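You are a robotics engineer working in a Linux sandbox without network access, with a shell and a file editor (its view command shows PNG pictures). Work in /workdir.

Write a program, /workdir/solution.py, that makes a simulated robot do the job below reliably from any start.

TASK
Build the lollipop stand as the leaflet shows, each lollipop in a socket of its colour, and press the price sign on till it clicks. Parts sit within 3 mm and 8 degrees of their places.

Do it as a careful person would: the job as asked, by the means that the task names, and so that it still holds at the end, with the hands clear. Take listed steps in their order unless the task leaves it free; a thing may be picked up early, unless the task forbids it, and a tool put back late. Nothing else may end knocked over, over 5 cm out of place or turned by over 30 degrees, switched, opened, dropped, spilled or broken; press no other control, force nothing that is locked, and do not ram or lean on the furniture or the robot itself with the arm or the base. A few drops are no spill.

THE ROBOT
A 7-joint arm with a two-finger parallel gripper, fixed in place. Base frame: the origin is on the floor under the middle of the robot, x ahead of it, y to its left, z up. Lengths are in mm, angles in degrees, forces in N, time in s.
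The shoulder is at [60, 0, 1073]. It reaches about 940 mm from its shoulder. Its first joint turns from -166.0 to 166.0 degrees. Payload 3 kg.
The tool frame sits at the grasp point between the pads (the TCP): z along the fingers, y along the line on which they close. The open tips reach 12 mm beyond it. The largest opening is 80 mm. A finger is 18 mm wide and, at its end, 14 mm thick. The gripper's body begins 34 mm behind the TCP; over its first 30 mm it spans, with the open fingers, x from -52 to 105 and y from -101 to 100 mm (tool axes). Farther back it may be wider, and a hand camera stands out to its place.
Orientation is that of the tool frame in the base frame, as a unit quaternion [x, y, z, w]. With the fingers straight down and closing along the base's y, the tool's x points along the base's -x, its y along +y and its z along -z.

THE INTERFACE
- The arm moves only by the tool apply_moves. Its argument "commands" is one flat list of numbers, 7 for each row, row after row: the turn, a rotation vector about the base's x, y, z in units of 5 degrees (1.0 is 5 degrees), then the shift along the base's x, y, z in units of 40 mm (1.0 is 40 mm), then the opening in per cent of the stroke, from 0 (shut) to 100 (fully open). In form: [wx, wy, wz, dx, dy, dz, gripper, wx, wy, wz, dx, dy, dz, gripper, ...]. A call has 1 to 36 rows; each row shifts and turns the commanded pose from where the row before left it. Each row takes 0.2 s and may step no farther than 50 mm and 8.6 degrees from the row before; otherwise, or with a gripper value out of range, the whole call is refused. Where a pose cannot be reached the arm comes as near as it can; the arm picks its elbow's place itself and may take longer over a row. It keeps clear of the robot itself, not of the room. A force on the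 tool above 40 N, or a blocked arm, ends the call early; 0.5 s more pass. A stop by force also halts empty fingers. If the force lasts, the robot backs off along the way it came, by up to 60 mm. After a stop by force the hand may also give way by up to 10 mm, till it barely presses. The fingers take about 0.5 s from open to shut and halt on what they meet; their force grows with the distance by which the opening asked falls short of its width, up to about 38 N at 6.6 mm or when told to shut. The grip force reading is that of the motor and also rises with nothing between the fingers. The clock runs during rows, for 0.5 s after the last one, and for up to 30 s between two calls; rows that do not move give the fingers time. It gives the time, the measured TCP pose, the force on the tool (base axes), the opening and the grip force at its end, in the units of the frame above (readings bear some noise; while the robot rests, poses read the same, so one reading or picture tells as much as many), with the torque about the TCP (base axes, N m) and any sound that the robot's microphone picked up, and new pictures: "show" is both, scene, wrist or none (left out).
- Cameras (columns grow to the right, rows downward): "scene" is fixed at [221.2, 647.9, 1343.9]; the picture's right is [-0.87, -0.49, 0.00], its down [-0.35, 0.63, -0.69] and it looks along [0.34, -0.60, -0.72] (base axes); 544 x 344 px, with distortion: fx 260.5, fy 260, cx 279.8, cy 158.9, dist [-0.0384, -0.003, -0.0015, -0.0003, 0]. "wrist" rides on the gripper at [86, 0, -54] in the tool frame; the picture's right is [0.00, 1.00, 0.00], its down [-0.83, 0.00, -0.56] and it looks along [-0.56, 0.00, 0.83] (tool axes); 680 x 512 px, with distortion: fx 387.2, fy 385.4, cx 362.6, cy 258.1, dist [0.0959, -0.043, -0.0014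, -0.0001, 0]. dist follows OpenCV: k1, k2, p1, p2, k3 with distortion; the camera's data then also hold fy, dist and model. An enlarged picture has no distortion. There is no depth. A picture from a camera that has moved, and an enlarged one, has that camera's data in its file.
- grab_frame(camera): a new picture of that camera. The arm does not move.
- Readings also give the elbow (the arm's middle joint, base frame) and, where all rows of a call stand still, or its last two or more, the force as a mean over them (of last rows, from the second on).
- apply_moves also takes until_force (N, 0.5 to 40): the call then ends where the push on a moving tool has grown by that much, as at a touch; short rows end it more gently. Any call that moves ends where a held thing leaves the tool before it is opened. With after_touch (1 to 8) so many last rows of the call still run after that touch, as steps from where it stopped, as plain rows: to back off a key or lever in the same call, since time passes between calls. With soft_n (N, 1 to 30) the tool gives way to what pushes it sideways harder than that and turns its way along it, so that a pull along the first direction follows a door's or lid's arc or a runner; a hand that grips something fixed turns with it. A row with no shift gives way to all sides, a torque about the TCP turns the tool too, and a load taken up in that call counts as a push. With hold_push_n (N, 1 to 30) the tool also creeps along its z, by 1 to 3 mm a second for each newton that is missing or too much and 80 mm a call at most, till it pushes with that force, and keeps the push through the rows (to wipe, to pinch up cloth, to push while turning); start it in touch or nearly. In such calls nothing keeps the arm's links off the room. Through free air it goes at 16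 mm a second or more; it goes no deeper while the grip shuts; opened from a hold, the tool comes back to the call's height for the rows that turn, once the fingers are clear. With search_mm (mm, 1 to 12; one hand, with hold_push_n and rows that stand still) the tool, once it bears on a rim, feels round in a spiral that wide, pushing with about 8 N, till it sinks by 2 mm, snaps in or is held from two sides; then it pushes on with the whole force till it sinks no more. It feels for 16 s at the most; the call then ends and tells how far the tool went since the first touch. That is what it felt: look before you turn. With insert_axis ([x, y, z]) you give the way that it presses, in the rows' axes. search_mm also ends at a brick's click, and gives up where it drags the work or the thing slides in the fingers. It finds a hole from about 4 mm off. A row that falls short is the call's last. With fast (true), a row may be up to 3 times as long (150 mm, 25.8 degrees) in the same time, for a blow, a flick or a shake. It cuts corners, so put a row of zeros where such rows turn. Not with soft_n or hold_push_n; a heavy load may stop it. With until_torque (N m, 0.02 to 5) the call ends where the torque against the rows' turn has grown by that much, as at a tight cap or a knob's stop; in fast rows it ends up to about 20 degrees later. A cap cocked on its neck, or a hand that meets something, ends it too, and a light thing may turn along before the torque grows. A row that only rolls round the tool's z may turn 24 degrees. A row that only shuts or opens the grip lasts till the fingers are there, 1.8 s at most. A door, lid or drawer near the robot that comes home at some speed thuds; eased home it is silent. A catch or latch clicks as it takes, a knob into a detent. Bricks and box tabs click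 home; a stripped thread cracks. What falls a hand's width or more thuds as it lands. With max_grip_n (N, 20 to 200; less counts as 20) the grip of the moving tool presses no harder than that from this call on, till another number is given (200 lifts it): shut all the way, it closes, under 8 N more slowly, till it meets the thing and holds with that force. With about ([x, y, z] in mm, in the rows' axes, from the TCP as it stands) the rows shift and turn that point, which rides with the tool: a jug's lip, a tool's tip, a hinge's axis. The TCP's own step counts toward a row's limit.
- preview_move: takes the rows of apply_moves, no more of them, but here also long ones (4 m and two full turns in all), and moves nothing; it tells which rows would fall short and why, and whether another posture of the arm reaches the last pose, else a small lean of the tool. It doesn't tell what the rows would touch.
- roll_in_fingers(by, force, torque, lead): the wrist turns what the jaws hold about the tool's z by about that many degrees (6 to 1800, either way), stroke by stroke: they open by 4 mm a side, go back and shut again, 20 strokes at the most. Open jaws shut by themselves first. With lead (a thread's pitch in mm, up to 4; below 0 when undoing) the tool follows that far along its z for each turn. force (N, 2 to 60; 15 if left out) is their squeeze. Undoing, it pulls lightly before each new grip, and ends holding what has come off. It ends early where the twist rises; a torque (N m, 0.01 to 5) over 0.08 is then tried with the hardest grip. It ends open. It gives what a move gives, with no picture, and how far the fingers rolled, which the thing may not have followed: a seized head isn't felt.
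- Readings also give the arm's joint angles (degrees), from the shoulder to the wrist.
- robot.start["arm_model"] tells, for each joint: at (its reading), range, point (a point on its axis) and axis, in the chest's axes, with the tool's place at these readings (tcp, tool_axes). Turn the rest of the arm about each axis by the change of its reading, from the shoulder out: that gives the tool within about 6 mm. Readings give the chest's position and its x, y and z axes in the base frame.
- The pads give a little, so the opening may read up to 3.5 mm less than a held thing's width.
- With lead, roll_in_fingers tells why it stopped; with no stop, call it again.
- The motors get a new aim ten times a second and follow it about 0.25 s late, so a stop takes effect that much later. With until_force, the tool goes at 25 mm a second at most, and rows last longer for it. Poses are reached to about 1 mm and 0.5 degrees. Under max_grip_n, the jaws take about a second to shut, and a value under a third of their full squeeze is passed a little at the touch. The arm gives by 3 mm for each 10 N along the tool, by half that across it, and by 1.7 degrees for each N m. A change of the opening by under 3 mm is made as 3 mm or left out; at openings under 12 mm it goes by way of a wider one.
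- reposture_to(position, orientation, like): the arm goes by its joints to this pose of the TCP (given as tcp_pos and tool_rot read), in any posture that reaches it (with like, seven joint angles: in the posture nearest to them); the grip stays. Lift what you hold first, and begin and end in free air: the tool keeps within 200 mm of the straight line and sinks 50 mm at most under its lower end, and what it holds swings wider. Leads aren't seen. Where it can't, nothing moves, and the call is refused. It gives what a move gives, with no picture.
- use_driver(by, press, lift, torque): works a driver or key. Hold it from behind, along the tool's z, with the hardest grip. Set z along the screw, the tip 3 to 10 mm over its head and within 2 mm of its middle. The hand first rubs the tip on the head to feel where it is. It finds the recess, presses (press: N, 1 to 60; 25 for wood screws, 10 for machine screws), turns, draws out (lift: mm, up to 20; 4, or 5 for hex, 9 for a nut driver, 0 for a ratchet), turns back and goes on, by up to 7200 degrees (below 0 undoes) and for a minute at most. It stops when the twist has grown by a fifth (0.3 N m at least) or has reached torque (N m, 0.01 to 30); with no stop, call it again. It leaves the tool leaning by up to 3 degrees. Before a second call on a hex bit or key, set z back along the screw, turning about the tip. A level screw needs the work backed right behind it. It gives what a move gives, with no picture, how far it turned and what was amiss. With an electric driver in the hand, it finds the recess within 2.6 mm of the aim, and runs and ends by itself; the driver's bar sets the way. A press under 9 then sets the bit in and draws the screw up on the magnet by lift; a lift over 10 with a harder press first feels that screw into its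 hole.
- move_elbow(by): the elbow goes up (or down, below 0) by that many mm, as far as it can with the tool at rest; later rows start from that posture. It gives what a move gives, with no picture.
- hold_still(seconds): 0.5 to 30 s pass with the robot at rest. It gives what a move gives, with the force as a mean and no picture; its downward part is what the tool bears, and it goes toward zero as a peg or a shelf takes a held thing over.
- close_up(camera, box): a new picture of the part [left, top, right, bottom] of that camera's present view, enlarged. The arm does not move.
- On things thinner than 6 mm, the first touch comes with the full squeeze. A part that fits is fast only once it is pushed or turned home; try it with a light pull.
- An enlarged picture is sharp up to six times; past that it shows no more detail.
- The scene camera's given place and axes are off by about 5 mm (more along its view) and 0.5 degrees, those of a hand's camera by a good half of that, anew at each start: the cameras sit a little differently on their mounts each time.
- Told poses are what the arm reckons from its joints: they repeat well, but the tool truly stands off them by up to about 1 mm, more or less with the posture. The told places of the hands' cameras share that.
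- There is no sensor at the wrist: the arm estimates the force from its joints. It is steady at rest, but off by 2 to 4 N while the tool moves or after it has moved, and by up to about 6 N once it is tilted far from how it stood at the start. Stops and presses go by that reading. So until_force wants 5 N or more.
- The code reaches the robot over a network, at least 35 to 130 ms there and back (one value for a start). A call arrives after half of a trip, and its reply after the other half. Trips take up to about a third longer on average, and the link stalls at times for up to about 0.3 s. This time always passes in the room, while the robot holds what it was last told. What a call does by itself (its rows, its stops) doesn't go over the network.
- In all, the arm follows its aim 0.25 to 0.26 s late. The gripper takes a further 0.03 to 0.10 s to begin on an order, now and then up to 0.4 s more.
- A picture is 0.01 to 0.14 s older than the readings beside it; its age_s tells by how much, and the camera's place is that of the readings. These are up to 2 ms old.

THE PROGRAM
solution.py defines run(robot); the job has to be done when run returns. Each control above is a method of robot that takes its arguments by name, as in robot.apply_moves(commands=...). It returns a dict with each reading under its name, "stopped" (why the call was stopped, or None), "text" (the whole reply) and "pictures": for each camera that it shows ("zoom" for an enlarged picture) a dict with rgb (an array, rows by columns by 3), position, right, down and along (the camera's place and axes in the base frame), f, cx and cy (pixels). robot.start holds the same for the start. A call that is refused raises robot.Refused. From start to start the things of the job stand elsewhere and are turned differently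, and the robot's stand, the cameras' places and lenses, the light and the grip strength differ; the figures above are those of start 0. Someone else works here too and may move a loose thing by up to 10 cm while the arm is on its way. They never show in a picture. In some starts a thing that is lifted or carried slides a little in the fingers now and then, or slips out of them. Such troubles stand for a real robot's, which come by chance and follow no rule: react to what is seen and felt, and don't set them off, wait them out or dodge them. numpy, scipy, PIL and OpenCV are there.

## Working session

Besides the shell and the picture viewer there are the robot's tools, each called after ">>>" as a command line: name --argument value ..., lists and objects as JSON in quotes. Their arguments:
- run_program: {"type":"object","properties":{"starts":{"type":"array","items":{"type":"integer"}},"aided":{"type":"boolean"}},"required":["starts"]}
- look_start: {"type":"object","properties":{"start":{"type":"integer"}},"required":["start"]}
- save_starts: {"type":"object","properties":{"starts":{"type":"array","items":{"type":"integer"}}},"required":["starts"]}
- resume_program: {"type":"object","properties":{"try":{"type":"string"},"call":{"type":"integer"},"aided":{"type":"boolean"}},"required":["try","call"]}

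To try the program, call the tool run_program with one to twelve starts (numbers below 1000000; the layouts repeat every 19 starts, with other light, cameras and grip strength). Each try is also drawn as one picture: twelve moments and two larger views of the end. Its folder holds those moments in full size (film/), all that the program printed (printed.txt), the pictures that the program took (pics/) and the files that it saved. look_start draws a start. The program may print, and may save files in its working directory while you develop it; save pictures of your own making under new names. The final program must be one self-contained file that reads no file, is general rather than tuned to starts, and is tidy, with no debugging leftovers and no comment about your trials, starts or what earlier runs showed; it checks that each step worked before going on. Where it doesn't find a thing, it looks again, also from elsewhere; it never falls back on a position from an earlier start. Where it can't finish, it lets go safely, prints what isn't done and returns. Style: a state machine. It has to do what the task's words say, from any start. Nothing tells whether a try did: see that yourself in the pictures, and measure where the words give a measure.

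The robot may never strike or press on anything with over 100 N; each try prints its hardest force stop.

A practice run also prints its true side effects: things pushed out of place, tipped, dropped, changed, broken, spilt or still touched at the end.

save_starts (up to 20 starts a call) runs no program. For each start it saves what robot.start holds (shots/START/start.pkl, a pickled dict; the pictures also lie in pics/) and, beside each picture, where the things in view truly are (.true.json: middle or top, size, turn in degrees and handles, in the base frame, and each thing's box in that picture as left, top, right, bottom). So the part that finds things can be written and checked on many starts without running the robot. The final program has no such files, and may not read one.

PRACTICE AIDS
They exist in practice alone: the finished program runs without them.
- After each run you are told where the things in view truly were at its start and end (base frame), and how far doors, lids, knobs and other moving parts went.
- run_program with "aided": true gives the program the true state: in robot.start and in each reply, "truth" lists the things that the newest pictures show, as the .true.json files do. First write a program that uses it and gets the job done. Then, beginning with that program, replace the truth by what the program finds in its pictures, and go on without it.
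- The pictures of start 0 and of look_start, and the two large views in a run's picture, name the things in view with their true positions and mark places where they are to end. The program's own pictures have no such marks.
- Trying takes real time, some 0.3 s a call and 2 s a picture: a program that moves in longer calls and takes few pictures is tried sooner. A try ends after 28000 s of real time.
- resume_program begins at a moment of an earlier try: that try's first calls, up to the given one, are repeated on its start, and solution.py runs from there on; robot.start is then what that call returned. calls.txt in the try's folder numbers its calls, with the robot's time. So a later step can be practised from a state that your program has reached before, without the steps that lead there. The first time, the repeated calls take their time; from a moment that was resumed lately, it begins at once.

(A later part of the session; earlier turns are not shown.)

```bash
cd /workdir && cat src/30_vision.py src/40_kinds.py
```

```text
# ---------------------------------------------------------------------------- vision

Fit = namedtuple("Fit", "pose score seen")  # score: share of the seen edges that matched
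NO_FIT = Fit(None, 0.0, 0)
# One row per edge sample: where it is, the direction in which the picture measures it, the
# noise of that, the length of a step along it, and the result of View.edges_along.
Evidence = namedtuple("Evidence", "points across noise step places quality")
STEPS = np.arange(-24, 25)
TRIALS = np.vstack([np.zeros(6), np.random.default_rng(0).normal(size=(2000, 6))])


def camera_pose(picture):
    axes = np.column_stack([picture["right"], picture["down"], picture["along"]])
    return frame(Rotation.from_matrix(axes).as_matrix(), picture["position"])


NOMINAL_MOUNT = twist(np.array([86.55, 0.37, -54.5, -26.78, -26.78, 87.09]))


def colour_shares(rgb):
    """How much each pixel is of each of the COLOURS, from 0 to 1."""
    hsv = cv2.cvtColor(rgb / 255, cv2.COLOR_RGB2HSV)
    hue, saturation, value = hsv[..., :1], hsv[..., 1:2], hsv[..., 2:]
    middle, tolerance, least, most = np.float32(list(COLOURS.values())).T
    inside = np.minimum((tolerance - np.abs(wrap(hue - middle))) / 4,
                        np.minimum(saturation - least, most - saturation) / 0.12)
    return np.clip(np.minimum(inside, (value - 0.05) / 0.04) + 0.5, 0, 1)


class View:
    """A picture of the wrist camera, with the camera's pose and what hides its sight."""

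    def __init__(self, picture, pose, blockers=()):
        self.rgb = np.float32(picture["rgb"])
        self.pose = pose
        self.blockers = list(blockers)
        self.focal = np.array([picture["f"], picture.get("fy", picture["f"])])
        self.centre = np.array([picture["cx"], picture["cy"]])
        self.distortion = np.array(picture.get("dist", np.zeros(5)), float)
        self.size = np.array(self.rgb.shape[1::-1])

    def project(self, points):
        """Pixels of points, and the pixels per mm there."""
        local = apply(inv(self.pose), np.atleast_2d(points))
        depth = np.maximum(local[:, 2], 1)
        x, y = np.clip(local[:, :2].T / depth, -1.3, 1.3)
        k1, k2, p1, p2, k3 = self.distortion
        r2 = x * x + y * y
        radial = 1 + r2 * (k1 + r2 * (k2 + r2 * k3))
        bent = np.column_stack([x * radial + 2 * p1 * x * y + p2 * (r2 + 2 * x * x),
                                y * radial + 2 * p2 * x * y + p1 * (r2 + 2 * y * y)])
        return bent * self.focal + self.centre, self.focal[0] / depth

    def shows(self, pixels, border=4):
        return ((pixels > border) & (pixels < self.size - 1 - border)).all(1)

    def box_round(self, point, zoom):
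        """The box of pixels for an enlarged picture of a point."""
        half = self.size / zoom / 2
        middle = np.clip(self.project(point)[0][0], half, self.size - half)
        return (*middle - half, *middle + half)

    def rays(self, pixels):
        bent = (np.reshape(pixels, (-1, 1, 2)) - self.centre) / self.focal
        flat = cv2.undistortPoints(bent, np.eye(3), self.distortion)[:, 0]
        return np.column_stack([flat, np.ones(len(flat))]) @ self.pose[:3, :3].T

    def at_height(self, pixels, height):
        rays = self.rays(pixels)
        drop = (self.pose[2, 3] - height) / np.maximum(-rays[:, 2:], 1e-3)
        return self.pose[:3, 3] + rays * drop

    def hidden(self, points, blockers=()):
        hidden = np.zeros(len(points), bool)
        for shape, pose in self.blockers + list(blockers):
            own = inv(pose)
            eye, local = apply(own, self.pose[:3, 3]), apply(own, points)
            miss = norm(np.cross(unit(local - eye), shape.middle - eye), axis=1)
            near = np.flatnonzero(~hidden & (miss < shape.radius + 1))
            if len(near):
                hidden[near] = shape.hides(local[near], eye, 0.8)
        return hidden

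    def patches(self, colour):
        """The outlines of the picture's patches of a colour, in pixels."""
        if not hasattr(self, "shares"):
            self.shares = colour_shares(cv2.GaussianBlur(self.rgb, (0, 0), 0.7))
        mask = np.uint8(self.shares[..., list(COLOURS).index(colour)] > 0.5)
        outlines = cv2.findContours(mask, cv2.RETR_EXTERNAL, cv2.CHAIN_APPROX_SIMPLE)[0]
        return [np.float64(cv2.convexHull(o)[:, 0]) for o in outlines if cv2.contourArea(o) > 8]

    def spots(self, colour, height, least, most):
        """Middles, at a height, of the patches whose width in mm lies within the limits."""
        found = []
        for outline in self.patches(colour):
            moments = cv2.moments(np.float32(outline))
            pixel = np.array([moments["m10"], moments["m01"]]) / moments["m00"]
            point = self.at_height(pixel, height)[0]
            width = (2 * np.sqrt(moments["m00"] / np.pi) + 1) / self.project(point)[1][0]
            if least < width < most:
                found.append(point)
        return np.reshape(found, (-1, 3))

    def visible_edges(self, shape, pose, blockers):
        """The shape's edge samples that the picture should show, about 3 pixels apart."""
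        eye = apply(inv(pose), self.pose[:3, 3])
        chosen, colours = shape.edges_seen_from(eye)
        points = apply(pose, shape.points[chosen])
        pixels, scale = self.project(points)
        slant = norm(np.cross(unit(shape.points[chosen] - eye), shape.tangents[chosen]), axis=1)
        keep = self.shows(pixels) & (shape.rank[chosen] < shape.spacing[chosen] * scale * slant / 3)
        keep[keep] = ~shape.hides(shape.points[chosen[keep]], eye, -0.1, shape.piece[chosen[keep]])
        if blockers is not None:
            keep[keep] = ~self.hidden(points[keep], blockers)
        return chosen[keep], colours[keep]

    def edges_along(self, pixels, normals, colours, step):
        """For each step along each normal: the exact place of an edge there, in steps,
        and its quality from 0 (no edge, or not of that colour) to 1."""
        line = pixels[:, None] + step * STEPS[:, None] * normals[:, None]
        aside = normals[:, None, ::-1] * [1.2, -1.2]
        profile = sum(cv2.remap(self.rgb, np.float32(line + k * aside), None, cv2.INTER_LINEAR,
                                borderMode=cv2.BORDER_REPLICATE) for k in (-2, -1, 0, 1, 2)) / 5
        blur = max(0.7, 1 / step)
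        change = norm(gaussian_filter1d(profile, blur, axis=1, order=1), axis=2) * blur * 2.5
        contrast = change / (gaussian_filter1d(profile.mean(2), 3, axis=1) + 20)
        before, after = np.roll(change, 1, 1), np.roll(change, -1, 1)
        side = int(np.ceil(2.5 / step))
        peak = (change >= before) & (change > after) & (np.abs(STEPS) <= STEPS[-1] - side)
        grain = np.clip(2.5 * np.median(contrast), 0.015, 0.06)
        quality = peak * (0.7 * contrast ** 2 / (contrast ** 2 + grain ** 2)
                          + 0.3 * np.minimum(contrast / 0.15, 1))
        tinted = np.flatnonzero(colours >= 0)
        if len(tinted):
            share = colour_shares(profile[tinted])[np.arange(len(tinted)), :, colours[tinted]]
            border = np.roll(share, side, 1) - np.roll(share, -side, 1)
            quality[tinted] *= np.clip(1.5 * border, 0.25, 1)
        return STEPS + peak * (before - after) / (2 * (before - 2 * change + after) - 1e-9), quality

    def compare(self, shape, pose, edges, reach):
        """The picture's edges up to about twice `reach` mm to either side of the shape's."""
        chosen, colours = edges
        points = apply(pose, shape.points[chosen])
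        tangents = shape.tangents[chosen] @ pose[:3, :3].T
        outward = (shape.face_a[chosen] + shape.face_b[chosen]) @ pose[:3, :3].T
        across = unit(np.cross(points - self.pose[:3, 3], tangents))
        across *= np.where((across * outward).sum(1) < 0, -1, 1)[:, None]
        pixels = self.project(points)[0]
        normals = unit(self.project(points + 0.1 * tangents)[0] - pixels)[:, ::-1] * [1, -1]
        scale = ((self.project(points + 0.1 * across)[0] - pixels) * normals).sum(1) * 10
        normals, scale = normals * np.sign(scale)[:, None], np.abs(scale) + 1e-6
        step = max(0.5, reach * scale.mean() / 10)
        places, quality = self.edges_along(pixels, normals, colours, step)
        return Evidence(points, across, np.hypot(0.2, 1 / scale), step / scale, places, quality)


def vote(evidence, slopes, trials):
    """The trial offset that lays the most edge samples on edges of the picture."""
    smeared = np.max([np.roll(evidence.quality, k, 1) * (1 - 0.05 * k * k) for k in range(-3, 4)], 0)
    columns = np.clip(np.rint(trials @ (slopes.T / evidence.step)), STEPS[0], STEPS[-1]) - STEPS[0]
    support = smeared[np.arange(len(slopes)), columns.astype(int)].mean(1)
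    return trials[np.argmax(support - 0.002 * np.square(TRIALS).sum(1))]


def nearest_edges(evidence, reach):
    """Each sample's gap in mm to its likeliest edge, and that edge's quality."""
    gaps = evidence.places * evidence.step[:, None]
    width = np.maximum(reach, 1.5 * evidence.noise)[:, None]
    best = np.argmax(evidence.quality * np.exp(-0.5 * (gaps / width) ** 2), 1)
    rows = np.arange(len(best))
    return gaps[rows, best], evidence.quality[rows, best]


def align(shape, guess, views, spread, blockers=(), pivot=None):
    """Fits a shape to the views: coarsely by votes, then finely by least squares.

    `spread` is how far the guess may be off along and about the axes of the pivot, which
    by default are the base's axes at the shape's origin.
    """
    pivot = shift(*guess[:3, 3]) if pivot is None else pivot
    spread = np.array(spread, float)
    lever = shape.radius + norm(apply(guess, shape.middle) - pivot[:3, 3])
    widest = np.hypot(spread[:3].max(), 0.7 * lever * np.radians(spread[3:].max()))
    pose, offset = guess, np.zeros(6)
    for stage, share in enumerate((1, 0.45, 0.25, 0.15, 0.1, 0.05, 0, 0)):
        reach = max(share * widest, 0.3)
        if stage in (0, 1, 2, 5):
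            seen = [(view, view.visible_edges(shape, pose, blockers)) for view in views]
            seen = [(view, edges) for view, edges in seen if len(edges[0]) > 5]
        if not seen:
            return NO_FIT
        found = zip(*(view.compare(shape, pose, edges, reach) for view, edges in seen))
        evidence = Evidence(*map(np.concatenate, found))
        arms = np.cross(evidence.points - apply(pivot, offset[:3]), evidence.across)
        slopes = np.hstack([evidence.across @ pivot[:3, :3], np.radians(arms @ pivot[:3, :3])])
        if stage < 2:
            offset += vote(evidence, slopes, TRIALS * spread * share)
        else:
            gaps, quality = nearest_edges(evidence, reach)
            noise = evidence.noise
            weights = quality / noise ** 2 / (1 + (gaps / np.maximum(reach, noise)) ** 2) ** 2
            offset += np.linalg.solve(np.diag(spread ** -2) + slopes.T * weights @ slopes,
                                      slopes.T @ (weights * gaps) - offset / spread ** 2)
        pose = pivot @ twist(offset) @ inv(pivot) @ guess
    return Fit(pose, np.mean(quality * np.exp(-0.5 * (gaps / noise) ** 2)), len(gaps))


def best_of(fits):
    return max(fits, key=lambda fit: fit.score, default=NO_FIT)


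# ---------------------------------------------------------------------------- the kit

def hand(direction, tilt):
    """Fingers down, then tilted towards a heading; the camera is on the side behind."""
    return turn("z", direction) @ turn("y", 180 - tilt)


def foot_guesses(view, table):
    return [shift(x, y, table) for x, y, _ in view.spots("blue", table + 12, 100, 150)]


def block_guesses(view, table):
    guesses = []
    for outline in view.patches("wood") + view.patches("warm wood"):
        corners = view.at_height(outline, table + 24)[:, :2]
        (x, y), (width, length), angle = cv2.minAreaRect(np.float32(corners))
        if 110 < min(width, length) < 190 and 170 < max(width, length) < 270:
            guesses.append(shift(x, y, table) @ turn("z", angle + 90 * (width > length)))
    return guesses


def wheel_guesses(sockets, view, height):
    """Poses that put two neighbouring sockets on spots, and most of the others too."""
    spots = {colour: view.spots(colour, height + 17, 8, 28)[:, :2] for colour, _ in sockets}
    (first, first_place), (second, second_place) = sockets[:2]
    side = (second_place - first_place)[:2, 3]
    rated = []
    for a, b in itertools.product(spots[first], spots[second]):
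        if abs(norm(b - a) - norm(side)) < 9:
            pose = shift(*a, height) @ turn("z", heading(b - a) - heading(side)) @ inv(first_place)
            misses = [norm(spots[c] - (pose @ place)[:2, 3], axis=1).min() for c, place in sockets]
            rated.append((np.minimum(misses, 20).mean(), pose))
    return [pose for miss, pose in sorted(rated, key=lambda r: r[0])[:3] if miss < 14]


def spacer_guesses(view, table):
    spots = view.spots("blue", table + 20, 24, 66)
    standing = [turn("z", yaw) for yaw in (0, 30, 60)]
    lying = [turn("z", yaw) @ shift(-22.5, 0, 14) @ turn("y", 90) for yaw in range(0, 180, 30)]
    return [shift(x, y, table) @ rest for x, y, _ in spots for rest in standing + lying]


def sign_guesses(view, table):
    return [shift(x, y, table) @ turn("z", yaw) @ SIGN_LYING
            for x, y, _ in view.spots("orange", table + 20, 22, 62) for yaw in range(0, 360, 24)]


def lying_lollipop_guesses(colour, view, height):
    return [shift(x, y, height + 13) @ turn("z", yaw) @ turn("y", 81.5)
            for x, y, _ in view.spots(colour, height + 13, 14, 38) for yaw in range(0, 360, 20)]


def wheel_grasps(sockets, tilts, skews):
    """By a socket, with the fingers pointing at the hub."""
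    return [place @ shift(z=22.5) @ hand(180 + skew, tilt)
            for _, place in sockets for tilt in tilts for skew in skews]


def top_grasps(height, tilts, step, back=0):
    return [shift(z=height) @ hand(direction, tilt) @ shift(z=-back)
            for tilt in tilts for direction in range(0, 360, step)]


def sign_grasps(tilts, out, rolls=(0,)):
    """By the sides of the cap, from either face; unrolled, the camera is away from the plate."""
    return [turn("z", face) @ shift(0, out, 18) @ hand(-90, tilt) @ turn("z", roll)
            for face in (0, 180) for tilt in tilts for roll in rolls]


# shape: all its edges; outline: those that can be told from afar; width and opening: of the
# fingers on it and beside it; grasps and lifts: tool poses in its frame, to mount it and to move
# it about on the table, in tiers of falling preference; turns: the moves that leave it the same.
Kind = namedtuple("Kind", "name shape outline guesses width opening grasps lifts turns",
                  defaults=(None,) * 5)
QUARTERS = [turn("z", angle) for angle in range(0, 360, 90)]


def wheel_kind(name, radius, sockets, tilts):
    shape = wheel_shape(radius, sockets)
    grasps = [wheel_grasps(sockets, tilts, (0,)), wheel_grasps(sockets, tilts, (-25, 25))]
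    return Kind(name, shape, shape, partial(wheel_guesses, sockets), 14, 34, grasps, grasps, QUARTERS)


def lollipop_kind(colour):
    grasps = [top_grasps(0, tilts, 15) for tilts in ((0,), (12,), (-12, 24))]
    grasps.append(top_grasps(0, (36, 46, 56), 15, back=8))
    lifts = [top_grasps(0, (-82, -62, 62, 82), 15, back=4)]
    return Kind(colour + " lollipop", lollipop_shape(colour, ANY), lollipop_shape(colour, BULK),
                partial(lying_lollipop_guesses, colour), 25, 36, grasps, lifts,
                [turn("z", angle) for angle in range(0, 360, 15)])


def spacer_kind():
    shape = Shape([(square([(14, 0), (14, 45)]), "blue")])
    tiers = [(46, (0,)), (44, (-15, 15)), (42, (-30, 30)), (40, (-42, 42)), (38, (-55, 55))]
    grasps = [top_grasps(height, tilts, 90) for height, tilts in tiers]
    lifts = grasps + [top_grasps(22, (-90, -70, 70, 90), 90, back=6)]
    return Kind("spacer", shape, shape, spacer_guesses, 28, 46, grasps, lifts, QUARTERS)


def sign_kind():
    shape = sign_shape()
    grasps = [sign_grasps((72,), 5), sign_grasps((62,), 4) + sign_grasps((80,), 9)]
    lifts = [sign_grasps(tilts, 6, (0, 180)) for tilts in ((103,), (88, 118), (73, 133))]
    return Kind("price sign", shape, shape, sign_guesses, 32, 50, grasps, lifts, QUARTERS)


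def block_kind():
    shape = Shape([(box((-72, 72), (-108, 108), (0, 24)), "wood")])
    return Kind("block", shape, shape, block_guesses)


FOOT = Kind("foot", foot_shape(ANY), foot_shape(BULK), foot_guesses, 14, 36,
            lifts=[top_grasps(POLE_TOP - 18, (tilt,), 90) for tilt in (0, 12, 24)])
BLOCK = block_kind()
LARGE_WHEEL = wheel_kind("large wheel", 82, LARGE_SOCKETS, (12, 22, 30))
SMALL_WHEEL = wheel_kind("small wheel", 48, SMALL_SOCKETS, (33,))
SPACER = spacer_kind()
SIGN = sign_kind()
LOLLIPOPS = {colour: lollipop_kind(colour) for colour in ("red", "green", "yellow")}
KINDS = [BLOCK, *LOLLIPOPS.values(), LARGE_WHEEL, SMALL_WHEEL, SPACER, SIGN]


class Slot:
    """A part's place on its host. The part goes in by `depth`; `slide` is the most of that
    which it is left to go by itself because the hand can't follow."""

    def __init__(self, kind, host, seat, depth, slide=0):
        self.kind, self.host, self.seat, self.depth, self.slide = kind, host, seat, depth, slide


def on_pole(kind, height, slide=0):
    return [Slot(kind, FOOT, shift(z=height), POLE_TOP - height, slide)]


def in_sockets(wheel, sockets):
    return [Slot(LOLLIPOPS[colour], wheel, place @ shift(z=SOCKET_FLOOR + STICK),
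                 SOCKET_TOP - SOCKET_FLOOR) for colour, place in sockets]


LEAFLET = [
    on_pole(LARGE_WHEEL, LARGE_SEAT),
    in_sockets(LARGE_WHEEL, LARGE_SOCKETS),
    on_pole(SPACER, SPACER_SEAT, slide=90),
    on_pole(SMALL_WHEEL, SMALL_SEAT),
    in_sockets(SMALL_WHEEL, SMALL_SOCKETS),
    on_pole(SIGN, SIGN_SEAT, slide=12),
]
```

```bash
cd /workdir && cat src/45_scene.py
```

```text
# ---------------------------------------------------------------------------- the scene

FOUND = 0.55  # The least score of a fit that is believed,
THERE = 0.42  # and of one that confirms a thing where it was expected.
SHOULDER = np.array([60.0, 0.0, 0.0])  # On the floor under the shoulder.


def flat(slide, spin):
    """The spread of a thing that may have slid and spun on its support."""
    return (slide, slide, 0.7, 0.2, 0.2, spin)


def bearing(point):
    return heading(point - SHOULDER)


def span(points):
    return norm((points - SHOULDER)[..., :2], axis=-1)


class Thing:
    def __init__(self, kind, pose):
        self.kind, self.pose = kind, pose
        self.slot = None  # The slot of the stand that it fills.
        self.moves = 0  # How often it was moved about on the table.

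    @property
    def middle(self):
        return apply(self.pose, self.kind.shape.middle)

    @property
    def cloud(self):
        return apply(self.pose, self.kind.shape.cloud)


def triangulate(first, second):
    """The places of the corner features that two views share."""
    sift = cv2.SIFT_create(3000, contrastThreshold=0.012)
    (keys_a, marks_a), (keys_b, marks_b) = (
        sift.detectAndCompute(np.uint8(view.rgb.mean(2)), None) for view in (first, second))
    pairs = cv2.BFMatcher().knnMatch(marks_a, marks_b, 2) if min(len(keys_a), len(keys_b)) > 2 else []
    matches = [best for best, next_best in pairs if best.distance < 0.85 * next_best.distance]
    if not matches:
        return np.zeros((0, 3))
    rays_a = unit(first.rays([keys_a[match.queryIdx].pt for match in matches]))
    rays_b = unit(second.rays([keys_b[match.trainIdx].pt for match in matches]))
    baseline = (second.pose - first.pose)[:3, 3]
    normals = np.cross(rays_a, rays_b)
    ranges = (np.cross(baseline, rays_b) * normals).sum(1) / (np.square(normals).sum(1) + 1e-12)
    sound = (np.abs(unit(normals) @ baseline) < 3) & (ranges > 200)
    return (first.pose[:3, 3] + ranges[:, None] * rays_a)[sound]


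def board_through(points, table):
    """A grid of points over the steep board that most of the points lie on, if there is one."""
    if len(points) < 40:
        return None
    triples = points[np.random.default_rng(0).integers(len(points), size=(500, 3))]
    normals = unit(np.cross(triples[:, 1] - triples[:, 0], triples[:, 2] - triples[:, 0]))
    steep = norm(normals[:, :2], axis=1) > 0.7
    on_plane = (np.abs((points - triples[:, :1]) @ normals[..., None])[..., 0] < 4) & steep[:, None]
    points = points[on_plane[on_plane.sum(1).argmax()]]
    if len(points) < 40:
        return None
    middle = points.mean(0)
    normal = np.linalg.svd(points - middle, full_matrices=False)[2][2]
    across = unit(np.cross(UP, normal))
    slope = unit(UP - normal * normal[2])
    sideways = np.sort((points - middle) @ across)
    sideways = max(np.split(sideways, np.flatnonzero(np.diff(sideways) > 90) + 1), key=len)
    columns = np.arange(sideways[0] - 45, sideways[-1] + 45, 12)
    rows = np.arange(table - middle[2], points[:, 2].max() + 30 - middle[2], 10) / slope[2]
    return (middle + columns[:, None, None] * across + rows[:, None] * slope).reshape(-1, 3)


class Scene:
    """What is known of the table and the things on it."""

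    def __init__(self):
        self.table = None
        self.things = []
        self.clutter = np.zeros((0, 3))  # Points on the leaflet and on whatever else stands near.
        self.stand_in_doubt = True
        self.last_loss = None  # Where the thing that was lost last had been.
        self.ground = None  # The sides of a polygon that is known to lie on the table.

    def one(self, kind):
        return next((thing for thing in self.things if thing.kind is kind), None)

    def loose(self, kind):
        return [thing for thing in self.things if thing.kind is kind and not thing.slot]

    def stand(self):
        return [thing for thing in self.things if thing.kind is FOOT or thing.slot]

    def seat(self, slot):
        return self.one(slot.host).pose @ slot.seat

    def open_slots(self):
        """The unfilled slots of the leaflet's first unfinished step."""
        filled = [thing.slot for thing in self.things]
        steps = ([slot for slot in step if slot not in filled] for step in LEAFLET)
        return next(filter(None, steps), [])

    def twin(self):
        twin = copy.copy(self)
        twin.things = [copy.copy(thing) for thing in self.things]
        return twin

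    def foresee(self, kind):
        """A copy of the scene as it will be when it is a kind's turn."""
        future = self.twin()
        while (slot := future.open_slots()[0]).kind is not kind:
            if not future.loose(slot.kind):
                future.things.append(Thing(slot.kind, None))
            thing = future.loose(slot.kind)[0]
            thing.slot, thing.pose = slot, future.seat(slot)
        return future

    def move(self, thing, pose):
        """Gives a thing a new pose; what it bears goes along."""
        motion = pose @ inv(thing.pose)
        riders = [t for t in self.things if t.slot and t.slot.host is thing.kind]
        if thing.kind is BLOCK:
            riders = [t for kind in LOLLIPOPS.values() for t in self.loose(kind) if lean(t.pose) < 20]
        for rider in riders:
            self.move(rider, motion @ rider.pose)
        thing.pose = pose

    def blockers(self, *apart):
        return [(thing.kind.shape, thing.pose) for thing in self.things if thing not in apart]

    def obstacles(self, *apart):
        return np.vstack([self.clutter] + [t.cloud for t in self.things if t not in apart])

    def measure_table(self, views):
        """The table's height, from the one at which the views agree on the foot's disc."""
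        fits = [align(FOOT.outline, shift(x, y, height), views, (8, 8, 14, 0.1, 0.1, 0.1))
                for height in range(500, 1000, 25) for view in views
                for x, y, _ in view.spots("blue", height + 12, 118, 132)]
        fit = best_of([fit for fit in fits if fit.seen > 80])
        if fit.score > FOUND:
            self.table = fit.pose[2, 3]

    def search(self, kind, views, height, shape=None, apart=()):
        """The best fit of a kind of thing that rests at a height anywhere in the views."""
        shape = shape or kind.outline
        blockers = self.blockers(*apart)
        fits = []
        for view in views:
            for guess in kind.guesses(view, height):
                if span(guess[:3, 3]) < 1100:
                    fits.append(align(shape, guess, [view], flat(5, 10), blockers))
        likeliest = sorted((f for f in fits if f.seen > 25), key=lambda fit: -fit.score)[:6]
        return best_of([align(shape, fit.pose, views, flat(2, 3), blockers) for fit in likeliest])

    def missing(self):
        """The kinds of which fewer are known than the job needs."""
        needed = [BLOCK] + [slot.kind for step in LEAFLET for slot in step]
        count = Counter(kind.name for kind in needed) - Counter(t.kind.name for t in self.things)
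        return [kind for kind in KINDS if count[kind.name]]

    def lose(self, thing):
        self.things.remove(thing)
        self.last_loss = np.append(thing.middle[:2], self.table)

    def add(self, kind, pose):
        self.things.append(Thing(kind, pose))
        self.clutter = self.clutter[cKDTree(self.things[-1].cloud).query(self.clutter)[0] > 15]

    def find(self, kind, views):
        """Adds what the views show of a missing kind; tells whether one is known now."""
        if kind.name.endswith("lollipop"):
            self.find_in_block(kind, views)
        if kind is FOOT and not self.one(FOOT) or any(kind is other for other in self.missing()):
            fit = self.search(kind, views, self.table)
            if fit.score > FOUND and all(distance(fit.pose, t.pose) > 15 for t in self.things):
                self.add(kind, fit.pose)
        return self.one(kind) is not None

    def find_in_block(self, kind, views):
        block = self.one(BLOCK)
        for view in views if block else []:
            for x, y, _ in view.spots(kind.name.split()[0], self.table + BALL_IN_BLOCK + 3, 13, 38):
                guess = shift(x, y, self.table + BALL_IN_BLOCK)
                in_block = (np.abs((inv(block.pose) @ guess)[:2, 3]) < (68, 104)).all()
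                if in_block and all(distance(guess, thing.pose) > 20 for thing in self.things):
                    fit = align(kind.outline, guess, views, flat(4, 0.1), self.blockers())
                    if fit.score > FOUND:
                        self.add(kind, fit.pose)

    def anchor(self):
        """The part by which the stand is followed."""
        wheel = self.one(LARGE_WHEEL)
        return wheel if wheel and wheel.slot else self.one(FOOT)

    def relocate(self, thing, pose):
        """Takes a new pose from a picture. A stand or block that was moved moves as a whole."""
        motion = pose @ inv(thing.pose)
        if distance(thing.pose, pose) < 6 and norm(rotation_between(thing.pose, pose)) < 5:
            thing.pose = pose
        elif thing is self.anchor():
            self.move(self.one(FOOT), motion @ self.one(FOOT).pose)
        else:
            self.move(thing, pose)

    def fit(self, thing, views, spread, shape=None):
        shape = shape or (thing.kind.outline if lean(thing.pose) < 20 else thing.kind.shape)
        return align(shape, thing.pose, views, spread, self.blockers(thing))

    def refit(self, thing, views, spread, shape=None):
        """Fits a thing anew near its known pose; tells whether it is there."""
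        fit = self.fit(thing, views, spread, shape)
        if fit.score > THERE and fit.seen > 15:
            self.relocate(thing, fit.pose)
        return fit.score > THERE and fit.seen > 15

    def find_again(self, thing, views):
        """Looks all over the views for a thing that was moved."""
        apart = self.stand() if thing is self.anchor() else [thing]
        fit = self.search(thing.kind, views, self.table + LARGE_SEAT * bool(thing.slot), apart=apart)
        if fit.score > FOUND:
            self.relocate(thing, fit.pose)
        return fit.score > FOUND

    def refresh(self, view, *apart):
        """Brings what a view shows up to date; tells whether all was about where it had been."""
        calm = True
        for thing in sorted(self.things, key=lambda t: t.kind is not BLOCK):
            if thing in apart or thing in self.stand() and thing is not self.anchor():
                continue
            middle, before = thing.middle[None], thing.pose
            if not view.shows(view.project(middle)[0], 20)[0] or norm(middle - view.pose[:3, 3]) > 560:
                continue
            fit = self.fit(thing, [view], flat(3.5, 2.5))
            if fit.seen < 0.45 * len(view.visible_edges(thing.kind.outline, thing.pose, None)[0]) or fit.seen < 16:
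                continue
            if fit.score > THERE:
                self.relocate(thing, fit.pose)
            elif thing is self.anchor():
                self.stand_in_doubt, calm = True, False
            elif thing.kind.name.endswith("lollipop") or not self.find_again(thing, [view]):
                self.lose(thing)
                calm = False
            calm &= distance(before, thing.pose) < 10 and norm(rotation_between(before, thing.pose)) < 8
        return calm

    def settle_stand(self, views):
        """Takes the table's height and the pole's turn from close views of the bare foot."""
        foot = self.one(FOOT)
        if self.anchor() is foot:
            disc = align(FOOT.outline, foot.pose, views[::2], (3, 3, 4, 0.02, 0.02, 0.02), self.blockers(foot))
            if disc.score < FOUND:
                return False
            place = shift(*disc.pose[:3, 3])
            pole = best_of(align(FOOT.shape, place @ turn("z", yaw), views[1::2], (1.5, 1.5, 1, 0.05, 0.05, 8))
                           for yaw in range(0, 90, 10))
            if pole.score < 0.5:
                return False
            pose = align(FOOT.shape, place @ turn("z", heading(pole.pose[:, 0])), views,
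                         (1, 1, 1, 0.02, 0.02, 1), self.blockers(foot)).pose
            for thing in self.things:
                thing.pose = shift(z=pose[2, 3] - self.table) @ thing.pose
            foot.pose, self.table = pose, pose[2, 3]
        self.stand_in_doubt = False
        return True

    def seated(self, thing, views):
        """Whether the views show a part in its slot."""
        fit = self.fit(thing, views, (1.5, 1.5, 2, 0.2, 0.2, 2))
        if fit.score < THERE or fit.seen < 15 or distance(fit.pose, self.seat(thing.slot)) > 5:
            return False
        thing.pose = fit.pose
        return True

    def find_clutter(self, pairs):
        """Maps the leaflet and other things that rise from the table; tells whether the
        leaflet was among them."""
        points = np.vstack([triangulate(*pair) for pair in pairs])
        points = points[np.abs(points[:, 2] - self.table - 215) < 200]
        points = points[cKDTree(self.obstacles()).query(points)[0] > 30]
        near = norm(points[:, :2] - self.one(FOOT).pose[:2, 3], axis=1) < 650
        board = board_through(points[near], self.table)
        if board is None:
            return False
        crowded = cKDTree(points).query_ball_point(points, 30, return_length=True) > 4
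        self.clutter = np.vstack([board, points[crowded]])
        return True

    def mark_ground(self):
        """The table reaches at least as far as the things on it."""
        points = self.obstacles()
        self.ground = ConvexHull(points[points[:, 2] < self.table + 8, :2]).equations

    def inset(self, points):
        """How far points lie inside the known part of the table."""
        return -(points[:, :2] @ self.ground[:, :2].T + self.ground[:, 2]).max(1)


    def grid(self, inset):
        """Points on the known part of the table, that far inside it."""
        points = np.mgrid[-900:1000:12, -900:900:12, 0:1].reshape(3, -1).T + self.table * UP
        return points[self.inset(points) > inset]

    def gaps(self, points, *apart):
        """The points' distances from the nearest thing, as seen from above."""
        return cKDTree(self.obstacles(*apart)[:, :2]).query(points[..., :2])[0]
```

```bash
cd /workdir && cat src/50_plan.py
```

```text
# ---------------------------------------------------------------------------- planning

TRAVEL = 330.0  # Height of the TCP above the table on its way from place to place.
SIGHT = 25.0  # Gaps wider than this all count alike.
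EASY = 11.0  # A move that costs more is cramped or stretched.
# Balls that enclose the forearm: along it from the wrist, along the wrist's axis, and radius.
FOREARM = np.array([(0, 0, 58), (0, 35, 58), (0, 70, 58), (-60, 0, 38), (-60, 80, 42), (-110, 0, 35),
                    (-110, 70, 42), (-160, 0, 48), (-160, 50, 48), (-210, 0, 64), (-270, 0, 66)])


@lru_cache(maxsize=64)
def gripper(opening):
    """The whole hand with its camera and the arm's last link, in the tool frame."""
    finger = [box((-9, 9), (0, 14.3), (-7, 12)),
              np.vstack([box((-9, 9), (7, 14.3), (-7,)), box((-10.5, 10.5), (18, 34), (-36,))])]
    profiles = [((97, -50), (109, -69), (88, -84), (75, -63)),  # The camera and its bracket.
                ((29, -88), (29, -102), (78, -68), (86, -82))]
    pieces = [(corners + [0, opening / 2, 0]) * [1, side, 1] for corners in finger for side in (1, -1)]
    pieces += [np.array([(x, y, z) for x, z in profile for y in (-17, 17)]) for profile in profiles]
    pieces += [box((-21, 21), (-103, 103), (-60, -33.6)), box((-29, 29), (-103, 103), (-110, -60)),
               box((-52, -21), (-17, 17), (-83, -47)), box((-42, 42), (-90, 0), (-150, -113)),
               lathe([(46, -110), (46, -260)], 12)]
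    return Shape([(corners, BULK) for corners in pieces])


class Kinematics:
    """The arm's model. All methods take and give batches."""

    def __init__(self, start):
        model, chest = start["arm_model"], np.array(start["chest position"])
        self.rest = np.array(model["at"])
        self.limits = np.array(model["range"]).T
        self.points = np.array(model["point"]) + chest
        self.axes = unit(np.array(model["axis"]))
        self.tool = frame(np.array(model["tool_axes"]).T, model["tcp"] + chest)

    def forward(self, joints):
        """The tool's poses, and the points and axes of the joints."""
        links = np.tile(np.eye(4), (len(joints), 1, 1))
        points, axes = [], []
        for point, axis, angles in zip(self.points, self.axes, (joints - self.rest).T):
            points.append(links[:, :3] @ np.append(point, 1))
            axes.append(links[:, :3, :3] @ axis)
            turns = Rotation.from_rotvec(np.outer(angles, axis), degrees=True).as_matrix()
            links[:, :3, :3] = links[:, :3, :3] @ turns
            links[:, :3, 3] = points[-1] - links[:, :3, :3] @ point
        return links @ self.tool, np.stack(points, 1), np.stack(axes, 1)

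    def bodies(self, joints):
        """The tool's poses, each with the middles of the FOREARM's balls."""
        tools, points, axes = self.forward(joints)
        return list(zip(tools, points[:, 4:5] + FOREARM[:, :2] @ axes[:, 4:6]))

    def inverse(self, poses):
        """Joint angles with the elbow up, and the strain of each posture: infinite if the
        pose is out of reach."""
        joints = np.tile([0.0, 20, 0, 110, 0, 55, 0], (len(poses), 1))
        joints[:, 0] = bearing(poses[:, :3, 3])
        joints[:, 6] = wrap(joints[:, 0] - heading(poses[:, :3, 1]) + 135) - 45
        for _ in range(40):
            tools, points, axes = self.forward(joints)
            turns = Rotation.from_matrix(poses[:, :3, :3] @ tools[:, :3, :3].transpose(0, 2, 1))
            errors = np.hstack([(poses - tools)[:, :3, 3] / 200, turns.as_rotvec()])
            slopes = np.concatenate([np.cross(axes, tools[:, None, :3, 3] - points) / 200, axes], 2)
            slopes[:, 2] = 0
            damped = slopes.transpose(0, 2, 1) @ slopes + 0.003 * np.eye(6)
            steps = (slopes @ np.linalg.solve(damped, errors[..., None]))[..., 0]
            joints += np.degrees(steps) / np.maximum(1, np.abs(steps).max(1, keepdims=True) / 0.3)
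            joints = np.clip(joints, self.limits[0] + 8, self.limits[1] - 8)
        elbow, twist_of_forearm, wrist, roll = joints.T[3:]
        strain = (np.maximum(70 - elbow, 0) / 10 + np.maximum(20 - wrist, 0) / 15
                  + np.abs(twist_of_forearm) / 100 + np.abs(roll + 30) / 200)
        return joints, np.where((norm(errors, axis=1) < 0.004) & (elbow > 38), strain, np.inf)


class Room:
    """What the arm keeps clear of: the table, the obstacles, and the space under them, so
    that the hand can rise straight up from any pose that is clear."""

    def __init__(self, scene, *apart):
        self.table = scene.table
        points = scene.obstacles(*apart)
        points = points[np.argsort(-points[:, 2])]
        tops = points[np.unique(points[:, :2] // 4, axis=0, return_index=True)[1]]
        columns = tops[:, None] - np.arange(0, 450, 8)[:, None] * UP
        self.points = columns[columns[..., 2] > self.table]
        self.tree = cKDTree(self.points)

    def gap(self, shape, pose):
        """A shape's distance from the obstacles."""
        gaps = [SIGHT]
        for planes, middle, radius in shape.hulls:
            near = self.tree.query_ball_point(apply(pose, middle), radius + SIGHT)
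            if near:
                local = apply(inv(pose), self.points[near])
                gaps.append((local @ planes[:, :3].T + planes[:, 3]).max(1).min())
        return min(gaps)

    def arm_gap(self, tool, balls, opening):
        """The distance of the hand and the forearm from obstacles and table. The table's
        height is known so well that a gap to it counts double."""
        shape = gripper(round(opening))
        to_balls = np.minimum(self.tree.query(balls)[0], balls[:, 2] - self.table) - FOREARM[:, 2]
        to_table = apply(tool, shape.cloud)[:, 2].min() - self.table
        return min(self.gap(shape, tool), to_balls.min(), 2 * to_table)


def perch(pose, table):
    """The pose straight above another from which the arm travels."""
    return shift(z=max(table + TRAVEL - pose[2, 3], 0)) @ pose


def suits(tool):
    """Whether the fingers close on a level line and don't point upwards."""
    return abs(tool[2, 1]) < 0.14 and tool[2, 2] < -0.12


def between(start, end, count):
    """Evenly spaced poses on the straight way from one pose to another."""
    spin = rotation_between(start, end)
    return [frame(twist(np.r_[0, 0, 0, share * spin])[:3, :3] @ start[:3, :3],
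                  (start + share * (end - start))[:3, 3]) for share in np.linspace(0, 1, count)]


def thinned(points, merit, spacing):
    """The points by falling merit, without those that lie near a better one."""
    kept = []
    for point in points[np.argsort(-merit)]:
        if not kept or norm(kept - point, axis=1).min() > spacing:
            kept.append(point)
    return kept


# A thing's way to a place, which is a slot of the stand or, with no slot, on the table.
Move = namedtuple("Move", "cost thing grasp place slot", defaults=(None,) * 4)
NO_MOVE = Move(np.inf)


def cheapest(moves):
    return min(moves, key=lambda move: move.cost, default=NO_MOVE)


class Planner:
    """Chooses moves, viewpoints and routes that the arm reaches with room to spare."""

    def __init__(self, kinematics, scene):
        self.kinematics, self.scene = kinematics, scene

    def costs(self, poses, room, opening):
        """What it costs to come straight down to each pose; infinite if it can't be done."""
        poses = np.array(poses)
        _, firsts, copies = np.unique(poses.round(1) + 0.0, True, True, axis=0)
        poses = poses[firsts]
        joints, strain = self.kinematics.inverse(poses)
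        above, strain_above = self.kinematics.inverse(np.array([perch(p, room.table) for p in poses]))
        costs = np.where(np.abs(joints - above).max(1) < 75, strain + strain_above / 2, np.inf)
        bodies = self.kinematics.bodies(joints)
        for i in np.flatnonzero(np.isfinite(costs)):
            gap = room.arm_gap(*bodies[i], opening)
            costs[i] += 40 / gap - 40 / SIGHT if gap > 3 else np.inf
        return costs[copies.ravel()]

    def transfer(self, thing, tiers, places, extras=0):
        """The cheapest way to take a thing to one of the places, which may cost extra."""
        room, opening = Room(self.scene, thing), thing.kind.opening
        extras = np.broadcast_to(extras, len(places))
        best = NO_MOVE
        for rank, tier in enumerate(tiers):
            grasps = [grasp for grasp in tier if suits(thing.pose @ grasp)]
            if grasps and best.cost > 2 * rank + 3 + extras.min():
                picks = self.costs([thing.pose @ grasp for grasp in grasps], room, opening)
                moves = [Move(2 * rank + pick + extra, thing, grasp, place)
                         for pick, grasp in zip(picks, grasps) if pick < np.inf
                         for place, extra in zip(places, extras) if suits(place @ grasp)]
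                if moves:
                    puts = self.costs([move.place @ move.grasp for move in moves], room, opening)
                    rated = [move._replace(cost=move.cost + put) for move, put in zip(moves, puts)]
                    best = cheapest([best] + rated)
        return best

    def mounting(self, slot):
        """The cheapest way to fill a slot; of like parts, the nearest that is easy to take."""
        places = [shift(z=slot.slide) @ self.scene.seat(slot) @ spin for spin in slot.kind.turns]
        best = NO_MOVE
        for thing in sorted(self.scene.loose(slot.kind), key=lambda t: (lean(t.pose) > 20, span(t.middle))):
            if best.cost > 4:
                best = cheapest([best, self.transfer(thing, slot.kind.grasps, places)])
        return best._replace(slot=slot)

    def placing(self, thing, grip, slot):
        """The cheapest way to fill a slot with a thing that is in the hand already."""
        places = [shift(z=slot.slide) @ self.scene.seat(slot) @ spin for spin in slot.kind.turns]
        costs = self.costs([place @ inv(grip) for place in places], Room(self.scene, thing), thing.kind.opening)
        return Move(costs.min(), thing, inv(grip), places[costs.argmin()], slot)

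    def lowest(self, goal, most, held):
        """The least height above a pose, up to `most`, to which the hand can come down."""
        room, shape = Room(self.scene, held), gripper(held.kind.opening)
        return next((h + 1 for h in range(most, -1, -1) if room.gap(shape, shift(z=h) @ goal) < 2.5), 0)

    def parking(self, thing):
        """A move to a spot on the table from which a thing is easy to mount in its turn."""
        scene, kind = self.scene, thing.kind
        future = scene.foresee(kind)
        room, later = Room(scene, thing), Room(future, future.things[scene.things.index(thing)])
        spots = scene.grid(0.7 * kind.shape.radius)
        merit = (2 * np.minimum(scene.gaps(spots, thing) - kind.shape.radius, 25)
                 + np.minimum(later.tree.query(spots + 60 * UP)[0], 130) - np.abs(span(spots) - 580) / 4)
        resting = shift(*-thing.middle[:2], -thing.cloud[:, 2].min()) @ thing.pose
        places = [shift(*spot) @ turn("z", yaw) @ resting
                  for spot in thinned(spots, merit, 30)[:16] for yaw in range(0, 360, 30)]
        places = [place for place in places if scene.inset(apply(place, kind.shape.cloud)).min() > -5
                  and min(room.gap(kind.shape, place), later.gap(kind.shape, place)) > 10]
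        grasps = next(filter(None, ([g for g in tier if suits(resting @ g)] for tier in kind.grasps)), [])
        if thing.moves >= 3 or not places or not grasps:
            return NO_MOVE
        picks = self.costs([place @ grasp for place in places for grasp in grasps], later, kind.opening)
        picks = picks.reshape(len(places), -1).min(1)
        good = [i for i in np.argsort(picks)[:40] if picks[i] < 6]
        return self.transfer(thing, kind.lifts, [places[i] for i in good], picks[good]) if good else NO_MOVE

    def shifting(self, places):
        """A move of the stand, just above the table, to the first place that can be reached."""
        foot = self.scene.one(FOOT)
        if foot.moves >= 5 or any(t.slot and t.slot.host is SMALL_WHEEL for t in self.scene.things):
            return NO_MOVE
        room = Room(self.scene, foot)
        for place, grasps in itertools.product(places, FOOT.lifts):
            way = between(foot.pose, place, 5)
            costs = self.costs([pose @ grasp for grasp in grasps for pose in way], room, FOOT.opening)
            costs = costs.reshape(len(grasps), -1).max(1)
            if costs.min() < 7:
                return Move(costs.min(), foot, grasps[costs.argmin()], place)
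        return NO_MOVE

    def sites(self):
        """Poses near the stand to which it could go straight, best first: with room for
        its wheel and with the far sockets in reach."""
        stand = self.scene.stand()
        pose = self.scene.one(FOOT).pose
        spots = np.vstack([pose[:3, 3], self.scene.grid(55)])
        spots = spots[norm(spots - spots[0], axis=1) < 130]
        gaps = self.scene.gaps(np.linspace(spots[0], spots, 8), *stand)
        flaws = (np.maximum(span(spots) - 675, 0) + 8 * np.maximum(94 - gaps[-1], 0)
                 + np.maximum(120 - gaps[-1], 0) / 2 + norm(spots - spots[0], axis=1) / 8)
        free = gaps.min(0) > min(gaps[0, 0] - 2, 90)
        return [shift(*spot - spots[0]) @ pose for spot in thinned(spots[free], -flaws[free], 22)]

    def better_site(self):
        """A move of the stand, if its wheel lacks room or it can come much nearer."""
        foot, site = self.scene.one(FOOT), self.sites()[0]
        room = Room(self.scene, self.scene.one(LARGE_WHEEL), foot)
        cramped = room.gap(LARGE_WHEEL.shape, foot.pose @ shift(z=LARGE_SEAT)) < 3
        far = span(foot.middle) > max(698, span(site[:3, 3]) + 25)
        return self.shifting([site] if cramped or far else [])

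    def making_way(self, thing):
        """A move of the stand that lets the hand get at a thing."""
        def frees(site):
            trial = self.scene.twin()
            trial.move(trial.one(FOOT), site)
            room = Room(trial, trial.things[self.scene.things.index(thing)])
            return self.costs(picks, room, thing.kind.opening).min() < 7

        picks = [thing.pose @ g for tier in thing.kind.lifts for g in tier if suits(thing.pose @ g)]
        if not picks or frees(self.scene.one(FOOT).pose):
            return NO_MOVE
        return self.shifting(itertools.islice(filter(frees, self.sites()[:30]), 2))

    def better_turn(self, slots):
        """A turn of the stand that brings the farthest of the slots nearer."""
        def farthest(angle):
            return max(span((wheel.pose @ turn("z", angle) @ slot.seat)[:3, 3]) for slot in slots)

        foot, wheel = self.scene.one(FOOT), self.scene.one(LARGE_WHEEL)
        angles = sorted(range(-150, 151, 30), key=lambda angle: farthest(angle) + abs(angle) / 3)
        return self.shifting([foot.pose @ turn("z", angle) for angle in angles
                              if slots[0].host is LARGE_WHEEL and farthest(angle) < farthest(0) - 20])

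    def preparations(self):
        """Moves that make room before any lollipops stand in the way."""
        scene = self.scene
        if len(scene.stand()) <= 2:
            yield self.better_site()
        if len(scene.stand()) == 2:
            for kind in (SPACER, SMALL_WHEEL, SIGN):
                future = scene.foresee(kind)
                if Planner(self.kinematics, future).mounting(future.open_slots()[0]).cost > EASY:
                    yield self.parking(scene.one(kind))
                    yield self.making_way(scene.one(kind))

    def options(self):
        """The moves that lead on, best first. Far sockets are filled before near ones."""
        yield from self.preparations()
        slots = sorted(self.scene.open_slots(), key=lambda slot: -span(self.scene.seat(slot)[:3, 3]))
        awkward = []
        for slot in slots:
            move = self.mounting(slot)
            if move.cost < EASY:
                yield move
            awkward.append(move)
        for thing in {thing for slot in slots for thing in self.scene.loose(slot.kind)}:
            if slots[0].host is FOOT or lean(thing.pose) > 20:
                yield self.parking(thing)
                yield self.making_way(thing)
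        yield self.better_turn(slots)
        yield from awkward

    def next_move(self):
        return next((move for move in self.options() if move.cost < np.inf), None)

    def viewpoint(self, point, aside=0):
        """A pose at travelling height from which the camera looks down at a point, with the
        hand turned aside from the arm's line by about that angle; None if there is none."""
        poses, extras = [], []
        for swing, tilt in itertools.product((0, -25, 25, -50, 50), (-10, 0, 10, 20, 30)):
            camera = hand(bearing(point) + aside + swing, tilt) @ NOMINAL_MOUNT
            ray = camera[:3, :3] @ [0, -0.2, 1]
            drop = self.scene.table + TRAVEL + camera[2, 3] - point[2]
            poses.append(shift(*point + ray * drop / ray[2]) @ frame(camera[:3, :3], 0) @ inv(NOMINAL_MOUNT))
            extras.append(abs(swing) / 25 + abs(tilt) / 15)
        costs = self.costs(poses, Room(self.scene), 80) + extras
        return poses[costs.argmin()] if costs.min() < np.inf else None

    def route(self, joints, goal, opening, held, grip):
        """The poses by which the arm, going by its joints, gets to a goal with the most room.
        `grip` is the held thing's pose in the tool frame."""
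        def drawn_in(pose, rise):
            inward = level(bearing(pose[:3, 3])) * min(560 - span(pose[:3, 3]), 0)
            return shift(*inward + rise * UP) @ pose

        def width(stops):
            postures, strain = self.kinematics.inverse(np.array(stops))
            way = np.linspace(np.vstack([joints, postures[:-1]]), postures, 12)[1:-1].reshape(-1, 7)
            bodies = self.kinematics.bodies(way)
            gaps = [room.arm_gap(tool, balls, opening) for tool, balls in bodies]
            gaps += [room.gap(held.kind.shape, tool @ grip) for tool, _ in bodies if held]
            return min(gaps) if np.isfinite(strain).all() else -np.inf

        room = Room(self.scene, held)
        start = self.kinematics.forward(joints[None])[0][0]
        routes = [[goal]] + [[drawn_in(end, rise) for end in ends] + [goal] for rise in (40, 110)
                             for ends in ([start], [goal], [start, goal])]
        return next((stops for stops in routes if width(stops) > 18), None) or max(routes, key=width)
```

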